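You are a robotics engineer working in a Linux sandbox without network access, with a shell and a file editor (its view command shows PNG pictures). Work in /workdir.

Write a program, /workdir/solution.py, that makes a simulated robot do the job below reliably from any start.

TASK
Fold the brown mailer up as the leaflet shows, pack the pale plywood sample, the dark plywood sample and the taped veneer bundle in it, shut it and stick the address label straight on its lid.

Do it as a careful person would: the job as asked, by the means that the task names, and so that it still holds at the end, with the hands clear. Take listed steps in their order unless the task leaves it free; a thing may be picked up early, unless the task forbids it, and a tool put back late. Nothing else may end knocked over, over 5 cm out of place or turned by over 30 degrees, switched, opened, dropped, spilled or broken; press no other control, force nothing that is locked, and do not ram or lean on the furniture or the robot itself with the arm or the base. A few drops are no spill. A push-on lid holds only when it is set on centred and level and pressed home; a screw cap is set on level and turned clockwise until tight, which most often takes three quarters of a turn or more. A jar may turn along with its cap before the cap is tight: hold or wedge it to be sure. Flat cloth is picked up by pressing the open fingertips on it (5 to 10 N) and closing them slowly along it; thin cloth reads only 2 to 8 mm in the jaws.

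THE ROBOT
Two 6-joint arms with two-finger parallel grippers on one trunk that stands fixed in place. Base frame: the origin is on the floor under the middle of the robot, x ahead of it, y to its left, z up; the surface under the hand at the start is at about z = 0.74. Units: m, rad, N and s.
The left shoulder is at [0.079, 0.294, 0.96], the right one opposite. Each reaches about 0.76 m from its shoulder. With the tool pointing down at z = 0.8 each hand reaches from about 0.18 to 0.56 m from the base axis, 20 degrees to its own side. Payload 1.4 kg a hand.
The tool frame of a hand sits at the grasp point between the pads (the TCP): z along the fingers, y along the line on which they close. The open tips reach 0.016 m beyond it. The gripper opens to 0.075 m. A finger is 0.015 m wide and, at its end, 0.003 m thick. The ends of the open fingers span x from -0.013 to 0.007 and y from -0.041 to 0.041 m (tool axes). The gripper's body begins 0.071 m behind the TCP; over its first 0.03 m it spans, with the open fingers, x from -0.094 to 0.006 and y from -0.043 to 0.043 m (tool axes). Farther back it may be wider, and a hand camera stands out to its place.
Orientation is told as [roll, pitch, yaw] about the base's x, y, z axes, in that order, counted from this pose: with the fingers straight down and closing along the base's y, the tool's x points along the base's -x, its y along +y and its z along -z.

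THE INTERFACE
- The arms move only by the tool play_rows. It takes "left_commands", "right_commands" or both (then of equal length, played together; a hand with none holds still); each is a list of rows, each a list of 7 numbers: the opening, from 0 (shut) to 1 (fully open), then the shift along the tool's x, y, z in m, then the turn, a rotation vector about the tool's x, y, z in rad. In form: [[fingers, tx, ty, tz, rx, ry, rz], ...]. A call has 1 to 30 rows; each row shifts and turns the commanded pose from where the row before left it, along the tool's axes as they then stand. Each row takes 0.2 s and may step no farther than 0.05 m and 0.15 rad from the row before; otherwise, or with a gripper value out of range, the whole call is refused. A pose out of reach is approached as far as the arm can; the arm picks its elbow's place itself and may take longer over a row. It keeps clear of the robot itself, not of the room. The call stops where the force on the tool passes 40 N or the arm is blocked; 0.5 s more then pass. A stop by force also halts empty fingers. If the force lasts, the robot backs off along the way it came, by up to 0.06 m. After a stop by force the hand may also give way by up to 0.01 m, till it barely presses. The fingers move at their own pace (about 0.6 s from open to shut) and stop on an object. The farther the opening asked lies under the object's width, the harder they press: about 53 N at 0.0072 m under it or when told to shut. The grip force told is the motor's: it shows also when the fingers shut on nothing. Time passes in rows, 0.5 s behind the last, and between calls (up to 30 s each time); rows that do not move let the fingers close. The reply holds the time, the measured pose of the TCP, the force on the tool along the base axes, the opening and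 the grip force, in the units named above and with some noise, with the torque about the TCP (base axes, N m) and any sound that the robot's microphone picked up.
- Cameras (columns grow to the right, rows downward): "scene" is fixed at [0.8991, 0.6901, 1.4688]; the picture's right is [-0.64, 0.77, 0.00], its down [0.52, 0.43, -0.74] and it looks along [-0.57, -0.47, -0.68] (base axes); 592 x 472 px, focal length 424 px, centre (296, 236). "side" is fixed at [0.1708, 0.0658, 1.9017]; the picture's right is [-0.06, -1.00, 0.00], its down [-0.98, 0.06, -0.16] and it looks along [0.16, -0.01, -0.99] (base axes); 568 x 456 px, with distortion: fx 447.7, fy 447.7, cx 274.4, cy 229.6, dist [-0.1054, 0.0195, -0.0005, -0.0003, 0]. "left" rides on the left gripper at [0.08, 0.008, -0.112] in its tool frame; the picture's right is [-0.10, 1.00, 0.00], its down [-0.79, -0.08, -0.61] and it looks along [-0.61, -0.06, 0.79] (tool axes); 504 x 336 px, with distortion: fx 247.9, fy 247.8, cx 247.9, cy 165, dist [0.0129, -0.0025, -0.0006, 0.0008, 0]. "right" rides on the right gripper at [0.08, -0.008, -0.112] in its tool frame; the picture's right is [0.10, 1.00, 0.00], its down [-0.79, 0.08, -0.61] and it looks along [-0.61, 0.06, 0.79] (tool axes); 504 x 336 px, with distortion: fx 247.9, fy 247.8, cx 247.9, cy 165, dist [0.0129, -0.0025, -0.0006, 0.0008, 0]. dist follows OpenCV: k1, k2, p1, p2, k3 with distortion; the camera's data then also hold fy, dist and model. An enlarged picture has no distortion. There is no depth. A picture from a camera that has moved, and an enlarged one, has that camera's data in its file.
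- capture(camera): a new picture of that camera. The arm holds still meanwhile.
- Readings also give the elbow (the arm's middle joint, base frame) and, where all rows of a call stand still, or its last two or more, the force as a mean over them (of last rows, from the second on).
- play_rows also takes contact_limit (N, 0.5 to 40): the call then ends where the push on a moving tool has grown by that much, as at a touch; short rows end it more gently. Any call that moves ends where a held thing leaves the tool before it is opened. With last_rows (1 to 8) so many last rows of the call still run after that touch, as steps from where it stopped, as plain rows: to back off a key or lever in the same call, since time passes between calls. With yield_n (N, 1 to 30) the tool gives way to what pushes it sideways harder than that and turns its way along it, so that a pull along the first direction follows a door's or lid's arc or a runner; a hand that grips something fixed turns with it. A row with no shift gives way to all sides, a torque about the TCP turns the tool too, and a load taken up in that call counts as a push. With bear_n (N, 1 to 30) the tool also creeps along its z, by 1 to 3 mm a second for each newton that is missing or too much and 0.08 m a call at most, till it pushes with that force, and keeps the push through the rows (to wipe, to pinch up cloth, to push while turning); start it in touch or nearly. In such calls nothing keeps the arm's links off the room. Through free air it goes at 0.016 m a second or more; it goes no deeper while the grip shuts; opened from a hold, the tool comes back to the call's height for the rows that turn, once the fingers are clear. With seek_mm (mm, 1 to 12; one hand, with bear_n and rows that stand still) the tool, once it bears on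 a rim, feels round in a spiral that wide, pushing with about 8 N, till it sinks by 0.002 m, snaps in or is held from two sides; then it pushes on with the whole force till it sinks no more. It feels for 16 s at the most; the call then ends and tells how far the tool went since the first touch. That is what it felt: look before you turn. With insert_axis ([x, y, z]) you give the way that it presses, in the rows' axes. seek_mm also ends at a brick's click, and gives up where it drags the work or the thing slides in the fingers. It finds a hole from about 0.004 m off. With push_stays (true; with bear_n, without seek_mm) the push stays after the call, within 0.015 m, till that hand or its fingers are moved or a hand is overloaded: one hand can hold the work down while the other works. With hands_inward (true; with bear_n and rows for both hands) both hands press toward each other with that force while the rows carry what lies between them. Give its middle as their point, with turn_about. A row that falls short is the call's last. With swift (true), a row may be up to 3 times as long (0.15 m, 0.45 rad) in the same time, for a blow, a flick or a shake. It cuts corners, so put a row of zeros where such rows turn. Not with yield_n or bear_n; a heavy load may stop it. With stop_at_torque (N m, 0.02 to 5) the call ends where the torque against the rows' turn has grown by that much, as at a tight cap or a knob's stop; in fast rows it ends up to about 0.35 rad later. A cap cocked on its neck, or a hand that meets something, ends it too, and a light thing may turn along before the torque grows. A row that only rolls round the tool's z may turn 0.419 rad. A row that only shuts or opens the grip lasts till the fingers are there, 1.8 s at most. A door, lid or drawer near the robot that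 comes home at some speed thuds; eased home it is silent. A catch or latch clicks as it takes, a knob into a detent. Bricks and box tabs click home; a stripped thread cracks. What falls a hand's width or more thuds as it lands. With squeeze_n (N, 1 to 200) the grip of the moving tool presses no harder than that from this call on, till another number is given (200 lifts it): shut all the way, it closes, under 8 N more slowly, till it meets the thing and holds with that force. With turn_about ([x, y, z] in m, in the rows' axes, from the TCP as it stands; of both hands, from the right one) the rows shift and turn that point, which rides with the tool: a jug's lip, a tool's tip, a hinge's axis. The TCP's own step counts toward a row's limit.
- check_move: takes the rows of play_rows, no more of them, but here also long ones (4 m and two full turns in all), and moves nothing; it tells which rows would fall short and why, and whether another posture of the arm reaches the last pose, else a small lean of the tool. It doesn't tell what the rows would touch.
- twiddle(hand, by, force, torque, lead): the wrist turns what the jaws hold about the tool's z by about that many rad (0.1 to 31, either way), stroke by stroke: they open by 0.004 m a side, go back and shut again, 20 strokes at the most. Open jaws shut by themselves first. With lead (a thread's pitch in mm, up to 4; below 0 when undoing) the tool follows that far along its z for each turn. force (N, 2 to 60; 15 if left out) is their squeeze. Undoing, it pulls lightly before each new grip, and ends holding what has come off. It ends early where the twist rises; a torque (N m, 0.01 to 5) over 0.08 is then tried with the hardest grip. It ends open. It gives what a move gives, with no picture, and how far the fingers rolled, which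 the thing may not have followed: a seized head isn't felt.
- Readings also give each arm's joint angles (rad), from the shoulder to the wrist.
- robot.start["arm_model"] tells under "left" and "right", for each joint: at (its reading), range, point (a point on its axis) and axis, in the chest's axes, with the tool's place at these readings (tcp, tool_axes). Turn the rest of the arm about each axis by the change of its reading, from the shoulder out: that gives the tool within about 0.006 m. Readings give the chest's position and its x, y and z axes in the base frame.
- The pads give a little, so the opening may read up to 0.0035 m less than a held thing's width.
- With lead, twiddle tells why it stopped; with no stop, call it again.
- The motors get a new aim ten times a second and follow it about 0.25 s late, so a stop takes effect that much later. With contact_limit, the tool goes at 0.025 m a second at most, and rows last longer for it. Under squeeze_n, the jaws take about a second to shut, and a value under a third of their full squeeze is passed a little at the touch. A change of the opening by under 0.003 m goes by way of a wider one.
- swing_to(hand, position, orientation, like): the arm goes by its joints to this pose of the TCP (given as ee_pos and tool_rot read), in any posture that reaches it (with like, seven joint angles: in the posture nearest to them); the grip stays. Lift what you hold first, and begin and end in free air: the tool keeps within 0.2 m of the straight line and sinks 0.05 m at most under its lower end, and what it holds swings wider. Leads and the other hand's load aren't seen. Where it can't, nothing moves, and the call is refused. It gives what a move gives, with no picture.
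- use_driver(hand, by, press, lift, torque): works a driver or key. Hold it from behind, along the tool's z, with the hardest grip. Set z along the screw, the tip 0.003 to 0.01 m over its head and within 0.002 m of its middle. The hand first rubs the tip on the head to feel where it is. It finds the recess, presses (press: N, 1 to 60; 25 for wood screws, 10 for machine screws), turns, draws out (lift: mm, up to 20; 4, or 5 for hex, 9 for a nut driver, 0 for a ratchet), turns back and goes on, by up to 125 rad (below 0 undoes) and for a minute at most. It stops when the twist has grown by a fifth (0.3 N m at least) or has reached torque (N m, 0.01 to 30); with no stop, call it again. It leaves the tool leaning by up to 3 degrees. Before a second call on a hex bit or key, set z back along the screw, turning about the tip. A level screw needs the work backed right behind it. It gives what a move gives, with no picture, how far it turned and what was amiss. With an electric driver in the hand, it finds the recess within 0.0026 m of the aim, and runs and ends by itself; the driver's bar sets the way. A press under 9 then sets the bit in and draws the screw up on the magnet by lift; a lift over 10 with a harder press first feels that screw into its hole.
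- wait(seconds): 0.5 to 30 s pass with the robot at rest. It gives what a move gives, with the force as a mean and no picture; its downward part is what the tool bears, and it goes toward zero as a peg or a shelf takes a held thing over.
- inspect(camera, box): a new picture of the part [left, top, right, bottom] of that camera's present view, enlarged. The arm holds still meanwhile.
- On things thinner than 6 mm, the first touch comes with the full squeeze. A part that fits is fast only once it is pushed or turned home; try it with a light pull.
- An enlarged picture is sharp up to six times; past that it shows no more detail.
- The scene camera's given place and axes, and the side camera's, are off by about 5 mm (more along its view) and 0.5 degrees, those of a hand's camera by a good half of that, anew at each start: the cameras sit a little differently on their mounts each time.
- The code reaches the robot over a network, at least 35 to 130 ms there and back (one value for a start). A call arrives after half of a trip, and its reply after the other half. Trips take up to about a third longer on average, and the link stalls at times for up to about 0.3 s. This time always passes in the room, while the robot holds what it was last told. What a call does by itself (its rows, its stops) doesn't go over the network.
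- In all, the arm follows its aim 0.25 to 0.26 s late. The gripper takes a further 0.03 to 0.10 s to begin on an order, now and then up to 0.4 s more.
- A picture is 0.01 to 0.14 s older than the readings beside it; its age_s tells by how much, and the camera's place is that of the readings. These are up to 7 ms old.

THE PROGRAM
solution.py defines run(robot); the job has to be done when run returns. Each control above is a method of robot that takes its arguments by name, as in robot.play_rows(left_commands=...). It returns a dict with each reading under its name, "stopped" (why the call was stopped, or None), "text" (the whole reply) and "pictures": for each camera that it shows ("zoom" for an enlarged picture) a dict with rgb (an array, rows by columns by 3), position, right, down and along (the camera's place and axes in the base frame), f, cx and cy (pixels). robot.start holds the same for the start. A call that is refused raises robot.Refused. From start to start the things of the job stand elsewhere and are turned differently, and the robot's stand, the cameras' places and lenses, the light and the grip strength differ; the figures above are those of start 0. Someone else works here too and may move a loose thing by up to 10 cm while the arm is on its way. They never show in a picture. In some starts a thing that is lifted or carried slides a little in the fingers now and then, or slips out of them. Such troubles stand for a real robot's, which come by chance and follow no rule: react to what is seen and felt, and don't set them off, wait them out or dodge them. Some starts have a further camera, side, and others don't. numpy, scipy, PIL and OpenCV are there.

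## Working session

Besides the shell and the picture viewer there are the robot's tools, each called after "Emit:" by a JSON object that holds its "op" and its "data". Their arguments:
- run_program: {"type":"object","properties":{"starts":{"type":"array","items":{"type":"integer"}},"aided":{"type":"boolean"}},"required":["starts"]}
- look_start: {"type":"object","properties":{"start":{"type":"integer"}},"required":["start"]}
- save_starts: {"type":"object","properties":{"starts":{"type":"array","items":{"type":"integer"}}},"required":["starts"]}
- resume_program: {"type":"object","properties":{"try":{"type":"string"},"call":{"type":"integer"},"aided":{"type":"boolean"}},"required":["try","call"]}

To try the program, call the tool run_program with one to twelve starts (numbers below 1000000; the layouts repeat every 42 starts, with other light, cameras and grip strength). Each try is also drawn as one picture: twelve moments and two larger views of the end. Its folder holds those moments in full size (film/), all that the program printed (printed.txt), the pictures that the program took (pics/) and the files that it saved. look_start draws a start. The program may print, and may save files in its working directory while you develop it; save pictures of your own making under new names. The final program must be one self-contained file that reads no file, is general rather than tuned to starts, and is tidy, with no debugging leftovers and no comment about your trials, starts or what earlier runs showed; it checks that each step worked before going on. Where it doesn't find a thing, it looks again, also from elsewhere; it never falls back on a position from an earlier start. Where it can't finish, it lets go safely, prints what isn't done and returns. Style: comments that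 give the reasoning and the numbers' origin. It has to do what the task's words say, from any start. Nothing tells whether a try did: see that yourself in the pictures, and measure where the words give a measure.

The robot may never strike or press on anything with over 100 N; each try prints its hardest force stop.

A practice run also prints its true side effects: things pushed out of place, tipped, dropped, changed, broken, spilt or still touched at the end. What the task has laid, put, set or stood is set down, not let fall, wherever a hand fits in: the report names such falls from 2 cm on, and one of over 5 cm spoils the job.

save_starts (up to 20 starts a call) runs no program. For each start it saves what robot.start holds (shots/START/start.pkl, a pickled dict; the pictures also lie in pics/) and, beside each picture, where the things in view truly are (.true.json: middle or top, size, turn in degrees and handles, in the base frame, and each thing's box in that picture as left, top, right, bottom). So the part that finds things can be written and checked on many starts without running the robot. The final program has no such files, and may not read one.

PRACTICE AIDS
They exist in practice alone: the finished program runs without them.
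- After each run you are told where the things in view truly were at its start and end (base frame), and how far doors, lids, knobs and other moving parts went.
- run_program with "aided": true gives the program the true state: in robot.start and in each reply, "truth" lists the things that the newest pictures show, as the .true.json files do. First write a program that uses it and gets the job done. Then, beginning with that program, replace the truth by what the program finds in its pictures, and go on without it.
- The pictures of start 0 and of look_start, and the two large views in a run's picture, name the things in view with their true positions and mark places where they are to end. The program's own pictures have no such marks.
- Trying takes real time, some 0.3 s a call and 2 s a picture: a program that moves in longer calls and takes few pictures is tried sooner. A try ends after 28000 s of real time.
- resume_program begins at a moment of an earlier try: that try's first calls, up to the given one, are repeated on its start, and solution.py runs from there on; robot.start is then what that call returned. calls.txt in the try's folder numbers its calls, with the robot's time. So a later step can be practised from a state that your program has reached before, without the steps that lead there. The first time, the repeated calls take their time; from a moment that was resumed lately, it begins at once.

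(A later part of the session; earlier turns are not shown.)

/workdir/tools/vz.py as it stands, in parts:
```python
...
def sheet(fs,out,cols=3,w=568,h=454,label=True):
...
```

```bash
cd /workdir; for s in 83; do echo "== $s"; sed -n '/plan twist/,$p' runs/057_start$s/log.txt | grep -v "^anchor\|no pose" | cut -c1-165; done; python3 tools/vz.py 057_start83 zoom -24: 6 260
```

```text
== 83
plan twist tf 6.9 right [{'tf': 95, 'l': -8}, {'l': 0, 'tf': 54.0}] [ 36.   84.5 201.7] [-0.6 -0.1 -0.8] [ 0.8 -0.1 -0.6] None
at 1002.0 R[37 84 200] d[1 0 -1] F[0 2 1] o28 
held 1003.8 L[-244 -46 281] d[0 1 0] F[0 0 0] o75 R[36 83 198] d[1 -1 -4] F[0 3 2] o2 box[0 -1 2]0/0 
twist 1005.4 R[36 69 199] d[0 -12 -1] F[-2 2 6] o2 box[0 0 2]-1/0 l=5 tf=12
twist 1007.0 R[36 72 195] d[0 -6 -2] F[-1 1 5] o2 box[0 -1 5]0/3 tf=39
twist 1008.6 R[35 76 191] d[-1 -2 -1] F[0 0 6] o2 box[0 0 7]0/6 tf=65
twist 1010.2 R[35 76 185] d[-1 -3 1] F[0 0 6] o2 box[1 -1 7]0/6 tf=89
top 1024.7 L[-243 -46 281] d[0 1 0] F[0 0 0] o75 R[35 76 185] d[-1 -3 1] F[0 0 6] o2 box[0 -1 7]0/5 l=3
twist 1026.2 R[35 69 190] d[0 -2 0] F[0 0 2] o2 box[0 -1 3]0/1 l=1 tf=71
twist 1027.6 R[35 64 194] d[-1 -3 -2] F[0 -1 2] o2 box[0 -2 1]0/0 tf=52
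open 1030.0 R[35 65 194] d[-1 -2 -2] F[-1 0 0] o18 box[0 -3 1]0/0 
off 1031.5 R[76 33 229] d[0 1 2] F[-1 1 0] o18 
ANG 1035.2 {'rfe': 90, 'lfe': 90, 'liw': 96, 'lwt': 84, 'low': 90, 'fw': 88, 'row': 90, 'rwt': 83, 'riw': 96, 'lbe': 90, 'rbe': 90, 'llw': 84, 'bw': 84, 'tf': 52, 'r
plan close 1.2 left [  0.   69.  181.5] [ 0.3  0.1 -1. ] [57, 57, 59, 60, 53, 44, 44, 47, 52, 54, 52, 75, 75, 75, 75]
at 1041.9 L[-3 102 232] d[-1 -1 0] F[0 0 1] o57 box[0 0 1]0/0 
close0 1043.6 L[-1 92 214] d[-1 -3 -1] F[1 2 3] o59 l=6 tf=66
close1 1044.8 L[-1 79 195] d[-1 -4 -4] F[2 2 3] o59 l=11 tf=87
close2 1046.5 L[-2 74 181] d[-2 5 -1] F[1 2 5] o53 tf=109
close3 1047.8 L[-1 60 172] d[-1 7 4] F[1 1 5] o44 l=14 tf=116
close3 1048.6 L[-1 57 170] d[-1 4 3] F[1 1 4] o44 
close4 1050.0 L[0 38 156] d[0 5 5] F[0 0 6] o44 l=25
close4 1051.4 L[0 35 152] d[0 2 1] F[0 0 3] o44 box[0 1 1]0/0 l=29
close5 1053.5 L[3 34 136] d[3 15 6] F[-2 0 3] o55 box[2 2 1]0/0 bw=86 l=27 llw=86
close5 1054.3 L[3 34 136] d[3 15 6] F[-1 2 4] o55 
close5 1055.0 L[3 34 137] d[3 15 7] F[1 4 4] o55 
close6 1056.2 L[3 31 133] d[3 17 19] F[-1 0 12] o56 l=31
close6 1057.0 L[4 31 134] d[4 17 20] F[-2 1 11] o56 
close6 1057.8 L[4 31 133] d[4 17 20] F[-2 1 12] o56 
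close7 1059.4 L[4 29 131] d[4 17 24] F[0 -1 14] o56 box[2 2 2]0/1 l=35
close7 1060.2 L[3 29 131] d[3 18 24] F[-2 -3 13] o56 
close7 1061.0 L[3 29 130] d[3 18 23] F[-3 -3 14] o56 
close8 1062.5 L[3 27 127] d[3 20 24] F[-1 -1 13] o56 box[2 2 5]0/3 l=43
close8 1063.3 L[3 27 127] d[3 21 24] F[-1 -2 13] o56 box[2 3 5]0/3 
close8 1064.0 L[3 27 127] d[3 21 24] F[-1 -2 11] o56 
close9 1065.2 L[4 22 106] d[4 8 11] F[0 1 13] o75 box[4 -1 1]1/0 bw=90 tf=78
close9 1066.0 L[4 22 106] d[4 8 12] F[-1 0 14] o75 
close9 1066.8 L[4 22 106] d[4 8 12] F[-2 0 13] o75 
close10 1067.9 L[4 19 104] d[4 17 16] F[-1 3 12] o75 box[4 -2 1]1/0 l=45 llw=88
close10 1068.7 L[4 18 103] d[4 16 16] F[-3 3 13] o75 
close10 1069.5 L[4 18 103] d[4 16 16] F[0 3 13] o75 
close11 1070.7 L[5 16 102] d[5 24 25] F[-1 4 11] o75 box[5 -3 1]1/0 
close11 1071.4 L[5 16 102] d[5 24 25] F[-2 5 12] o75 
close11 1072.2 L[5 16 102] d[5 24 25] F[-3 4 11] o75 
press 1073.1 L[3 21 107] d[-2 7 6] F[1 0 7] o75 l=41
pressed 1088.7 L[3 21 107] d[-2 7 6] F[1 0 7] o75 R[289 -80 284] d[1 1 3] F[0 0 -1] o75 box[5 -4 1]1/0 
off 1091.4 L[-11 -18 115] d[0 5 5] F[1 1 0] o75 box[-8 -54 1]1/0 l=28 tf=69
ANG 1095.7 {'rfe': 90, 'lfe': 90, 'liw': 96, 'lwt': 84, 'low': 90, 'fw': 87, 'row': 90, 'rwt': 83, 'riw': 96, 'lbe': 90, 'rbe': 90, 'llw': 88, 'bw': 91, 'l': 22, 'tf
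label inf [ 0.   0.7 -0.7]
FAIL no label
ANG 1095.7 {'rfe': 90, 'lfe': 90, 'liw': 96, 'lwt': 84, 'low': 90, 'fw': 87, 'row': 90, 'rwt': 83, 'riw': 96, 'lbe': 90, 'rbe': 90, 'llw': 88, 'bw': 91, 'l': 22, 'tf
ANG 1117.3 {'rfe': 90, 'lfe': 90, 'liw': 96, 'lwt': 84, 'low': 90, 'fw': 87, 'row': 90, 'rwt': 83, 'riw': 96, 'lbe': 90, 'rbe': 90, 'llw': 88, 'bw': 91, 'l': 22, 'tf
24
```

View /workdir/view/s.png

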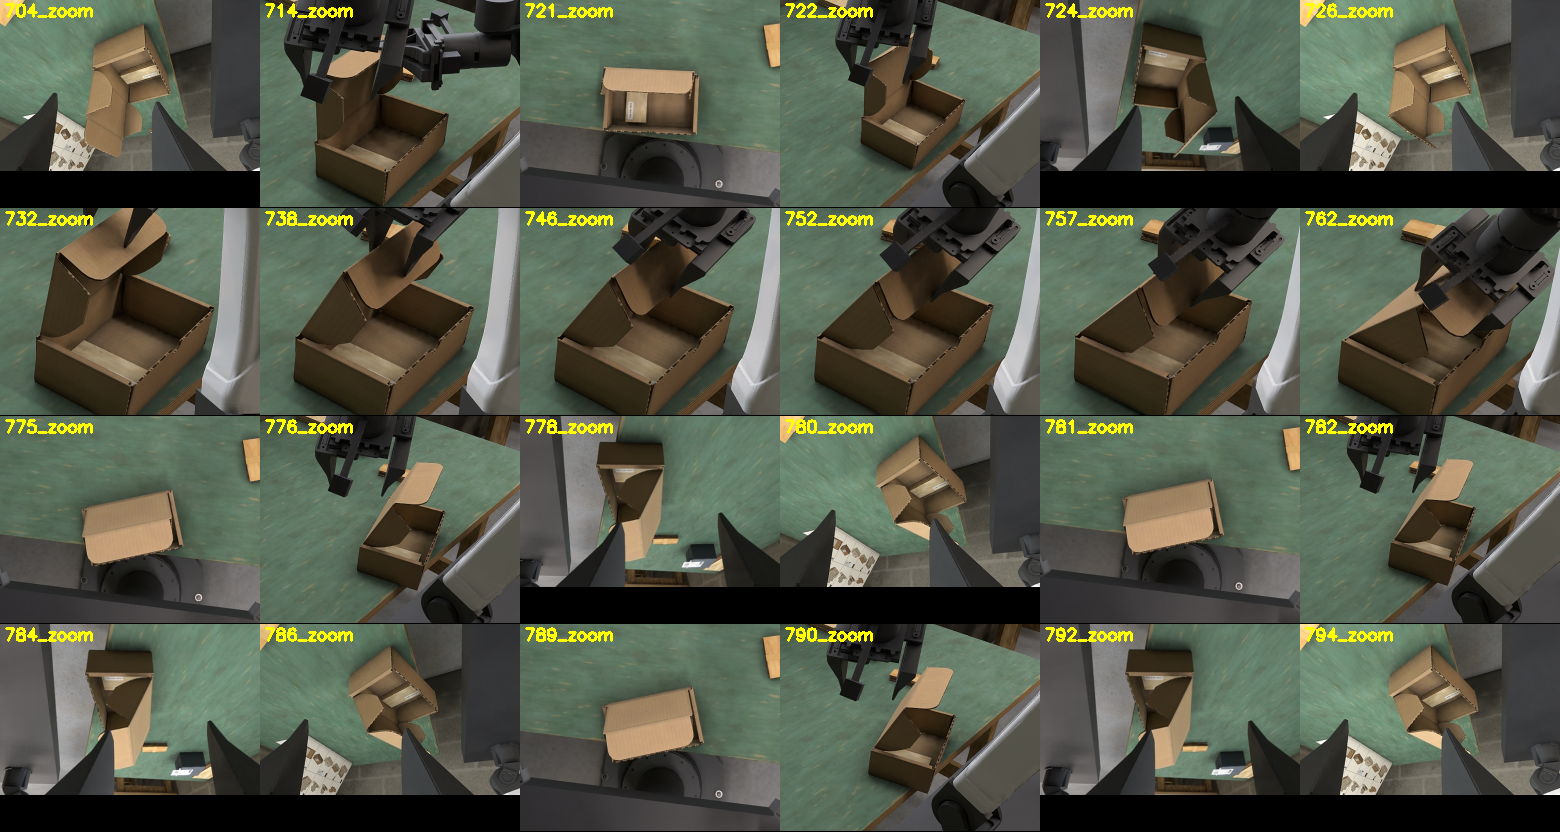

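```bash
cd /workdir; python3 - <<'E'
import sys,glob; sys.path.insert(0,'tools'); import vz
fs=[f'runs/057_start83/pics/{n}_zoom.png' for n in(746,757,762)]
for s in(75,79):
    z=sorted(glob.glob(f'runs/057_start{s}/pics/*_zoom.png')); fs+=[z[-17],z[-14],z[-13]]
vz.sheet(fs,'view/s.png',3,520,416)
E
```

```text
(no output)
```

View /workdir/view/s.png

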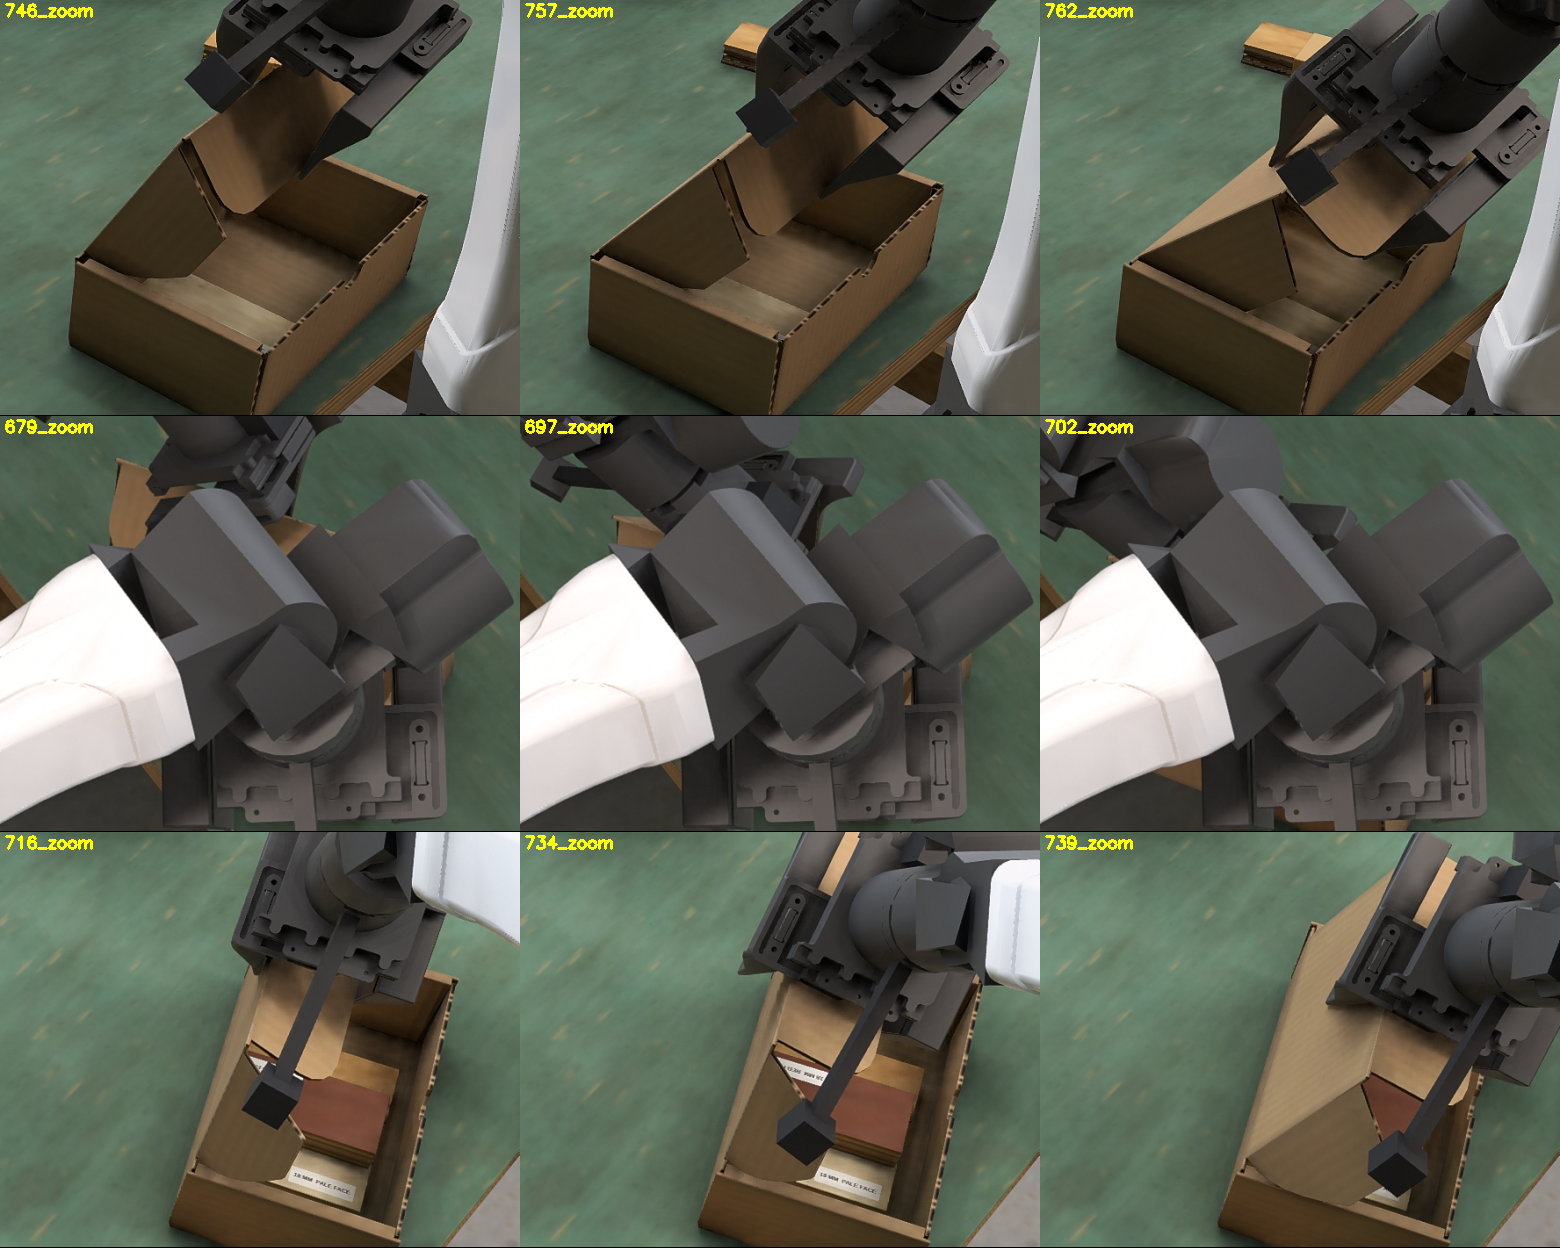

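```bash
cd /workdir; sed -n '/plan ear fw/,/EAR 2/p' runs/057_start33/log.txt | head -18 | cut -c1-130; echo ...; grep -B9 "EAR 8 53" runs/057_start33/log.txt | cut -c1-130;  echo; sed -n '/plan bw/,$p' runs/057_start33/log.txt | cut -c1-330|head -12; echo; sed -n '/plan bw/,$p' runs/057_start37/log.txt | cut -c1-150 | head -20; for r in 056 057; do for d in runs/${r}_*; do echo -n "$d: "; grep -E "^(plan ear|plan haul|EAR)" $d/log.txt | awk '/^plan/{printf " | %s %s%s%s%s%s ",$3,$(NF>12?5:4),$(NF>12?6:5),$(NF>12?7:6),$(NF>12?8:7),$(NF>12?9:8)} /^EAR/{printf ($3>49?"Y":"n")}'; echo; done; done
```

```text
plan ear fw 0.9 right (1, -1, 1, 32) 60 hold [-44.  -22.    4.5] [ 0.  0. -1.] 56
hold 62.6 L[-44 -22 5] d[0 0 1] F[-1 2 22] o56 box[0 0 1]0/0 
shut 70.6 R[129 -62 7] d[2 -5 2] F[1 0 9] o54 
   !! stopped in row 4 (right hand): the held thing left the tool; the commanded pose is now the measured one
anchor 72.8 [0. 0. 0. 0. 0. 0.] [ 0.1 -0.1  0.  -0.3  0.1  0. ] 
anchor 73.6 [0. 0. 0. 0. 0. 0.] [ 0.   0.   0.  -0.1 -0.1  0. ] 
tilt 73.6 R[127 -90 7] d[0 0 0] F[-1 -1 1] o50 box[0 0 2]0/0 
   q [ 36.  21. 142.  -8.  73. -30.]
tilt 76.0 R[128 -62 6] d[2 5 1] F[3 -1 11] o50 box[0 0 1]0/0 
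clamp 77.4 R[127 -59 6] d[1 6 1] F[1 -1 9] o43 
EAR 0 43.3
open 78.7 R[128 -64 6] d[1 -2 0] F[0 0 0] o62 
off 79.9 R[136 -62 24] d[0 1 0] F[-1 0 -1] o62 
shut 89.7 R[130 -60 7] d[4 -2 2] F[2 0 9] o54 
   !! stopped in row 4 (right hand): the held thing left the tool; the commanded pose is now the measured one
anchor 91.9 [0. 0. 0. 0. 0. 0.] [ 0.1  0.  -0.1  0.1  0.1  0. ] 
anchor 92.7 [0. 0. 0. 0. 0. 0.] [-0.1  0.   0.   0.2  0.   0. ] 
tilt 92.7 R[130 -88 7] d[1 0 0] F[0 1 1] o50 box[0 0 2]0/0 
...
open 371.5 R[121 -64 13] d[-6 -2 7] F[-1 1 -1] o62 fw=15
off 372.7 R[127 -63 34] d[-7 0 10] F[-1 0 -1] o62 
shut 380.1 R[127 -59 6] d[1 -1 1] F[2 -2 12] o61 rfe=-0
tilt 381.5 R[127 -61 6] d[1 -1 2] F[2 -2 12] o55 fw=20 rfe=6
clamp 382.9 R[127 -65 6] d[0 -2 1] F[2 1 8] o53 
tilt 384.5 R[128 -64 6] d[2 1 0] F[2 -3 6] o53 fw=32
tilt 386.1 R[128 -63 6] d[2 0 0] F[2 -4 4] o53 fw=46
tilt 387.8 R[128 -62 6] d[2 0 0] F[2 -3 3] o53 fw=59
tilt 389.3 R[128 -61 6] d[2 0 -1] F[2 -3 5] o53 box[1 -2 2]0/0 fw=72
EAR 8 53.3

plan bw 15.6 right 80 hold [ 66.  -44.    4.5] [-0.2  0.7 -0.7] 40
   !! left hand out of reach, approached as far as the arm can: row 18 (row 18: the arm would meet the robot's body; short by 0.014 m and 0.052 rad)
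 479.2 L[62 -73 42] d[-12 1 6] F[0 -1 0] o40 box[0 0 2]0/0 
RETRY short
   !! left hand out of reach, approached as far as the arm can: row 1 (row 1: the arm would meet the robot's body; short by 0.018 m and 0.017 rad)
 480.8 L[60 -75 41] d[-14 47 -49] F[1 1 0] o54 
FAIL short
ANG 480.8 {'fw': 41, 'bw': 29}

plan bw 20.4 right 80 hold [ 66.  -44.    4.5] [-0.2  0.7 -0.7] 56
hold 230.6 L[68 -41 7] d[2 3 2] F[0 0 15] o56 box[0 0 1]0/0 
in 231.8 R[166 148 29] d[0 1 0] F[1 -2 1] 
in 232.9 R[124 141 17] d[-1 -1 0] F[0 -1 1] 
in 234.3 R[102 126 23] d[6 3 -5] F[3 -2 2] box[-1 -1 1]1/0 rbe=0
in 235.8 R[87 107 49] d[5 5 8] F[3 0 2] box[-6 -10 1]6/0 bw=49
bw56r66x0 236.7 R[86 96 57] d[5 0 3] F[2 6 -1] bw=56 rbe=12
bw68r65x-1 237.9 R[77 53 49] d[-4 -26 -11] F[0 1 -2] box[-7 -10 1]6/0 bw=22 rbe=2
bw110r48x-3 239.7 R[82 20 36] d[2 -20 -12] F[0 1 -2] 
top 255.3 L[67 -40 6] d[1 4 2] F[0 1 15] o56 R[82 20 36] d[2 -20 -12] F[0 1 -2] 
out 257.2 R[78 85 53] d[0 -3 3] F[2 -5 1] 
ANG 268.9 {'rbe': 2, 'fw': 26, 'bw': 22}
   no pose left 4
   no pose right 4
   no pose left 4
   no pose right 0
   no pose left 4
   no pose right 4
   no pose left 4
   no pose right 0
runs/056_start33:  | 0.0 right(1,1,1,26) Y | fw right(1,-1,1,26) nY | bw right(1,1,1,26) Y
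runs/056_start37:  | 0.0 left(1,-1,-1,26) Y | fw right(1,-1,1,32) Y | bw right(1,1,1,26) Y
runs/056_start41:  | 0.0 right(1,-1,1,26) Y | fw right(1,-1,1,32) Y | bw right(1,1,1,26) Y
runs/056_start75:  | 0.0 right(1,1,1,26) nY | fw right(1,-1,1,32) nnnnY | bw right(1,1,1,26) Y
runs/056_start79:  | 0.0 left(1,-1,-1,26) Y | fw right(1,-1,1,38) Y | bw right(1,1,1,32) Y
runs/057_start33:  | 0.0 right(1,1,1,26) Y | fw right(1,-1,1,32) nnnnnnnnnn | fw right(1,-1,1,26) nnnnnnnnY | bw right(1,1,1,26) Y
runs/057_start37:  | 0.0 left(1,-1,-1,26) Y | fw right(1,-1,1,38) Y | bw right(1,1,1,26) nnnY
runs/057_start41: 
runs/057_start75:  | 0.0 right(1,1,1,26) nY | fw right(1,-1,1,32) nnnY | bw right(1,1,1,26) Y
runs/057_start79:  | 0.0 left(1,-1,-1,26) Y | fw right(1,-1,1,32) Y | bw right(1,1,1,26) nY
runs/057_start83:  | 0.0 right(1,-1,1,26) nY | fw right(1,-1,1,26) Y | bw right(1,1,1,26) Y
```

```bash
cd /workdir; wc -l src/*.py; ls tools
```

```text
   115 src/dev.py
    91 src/end.py
    28 src/geo.py
    26 src/kin.py
   215 src/lib.py
   126 src/lib_v1.py
   170 src/lib_v3.py
   273 src/ops.py
    30 src/ops_v1.py
   100 src/ops_v2.py
   108 src/ops_v3.py
   237 src/ops_v4.py
   253 src/ops_v5.py
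   151 src/plan.py
   130 src/vis.py
    47 src/x0.py
    41 src/x1.py
    54 src/x10.py
    51 src/x11.py
    19 src/x2.py
    21 src/x3.py
    22 src/x4.py
    21 src/x5.py
    18 src/x6.py
    47 src/x7.py
    50 src/x8.py
    52 src/x9.py
    15 src/xc.py
    12 src/xt.py
  2523 total
cal.py
cal2.py
cal3.py
cals.pkl
design.py
dry.py
fing.py
keep.py
last.sh
lay.py
layouts.pkl
mk.py
mock.py
o.py
off.py
parts.py
pl.py
plan.py
pnp.pkl
poses.npy
rec.py
ser.py
summ.py
t1.py
vz.py
```

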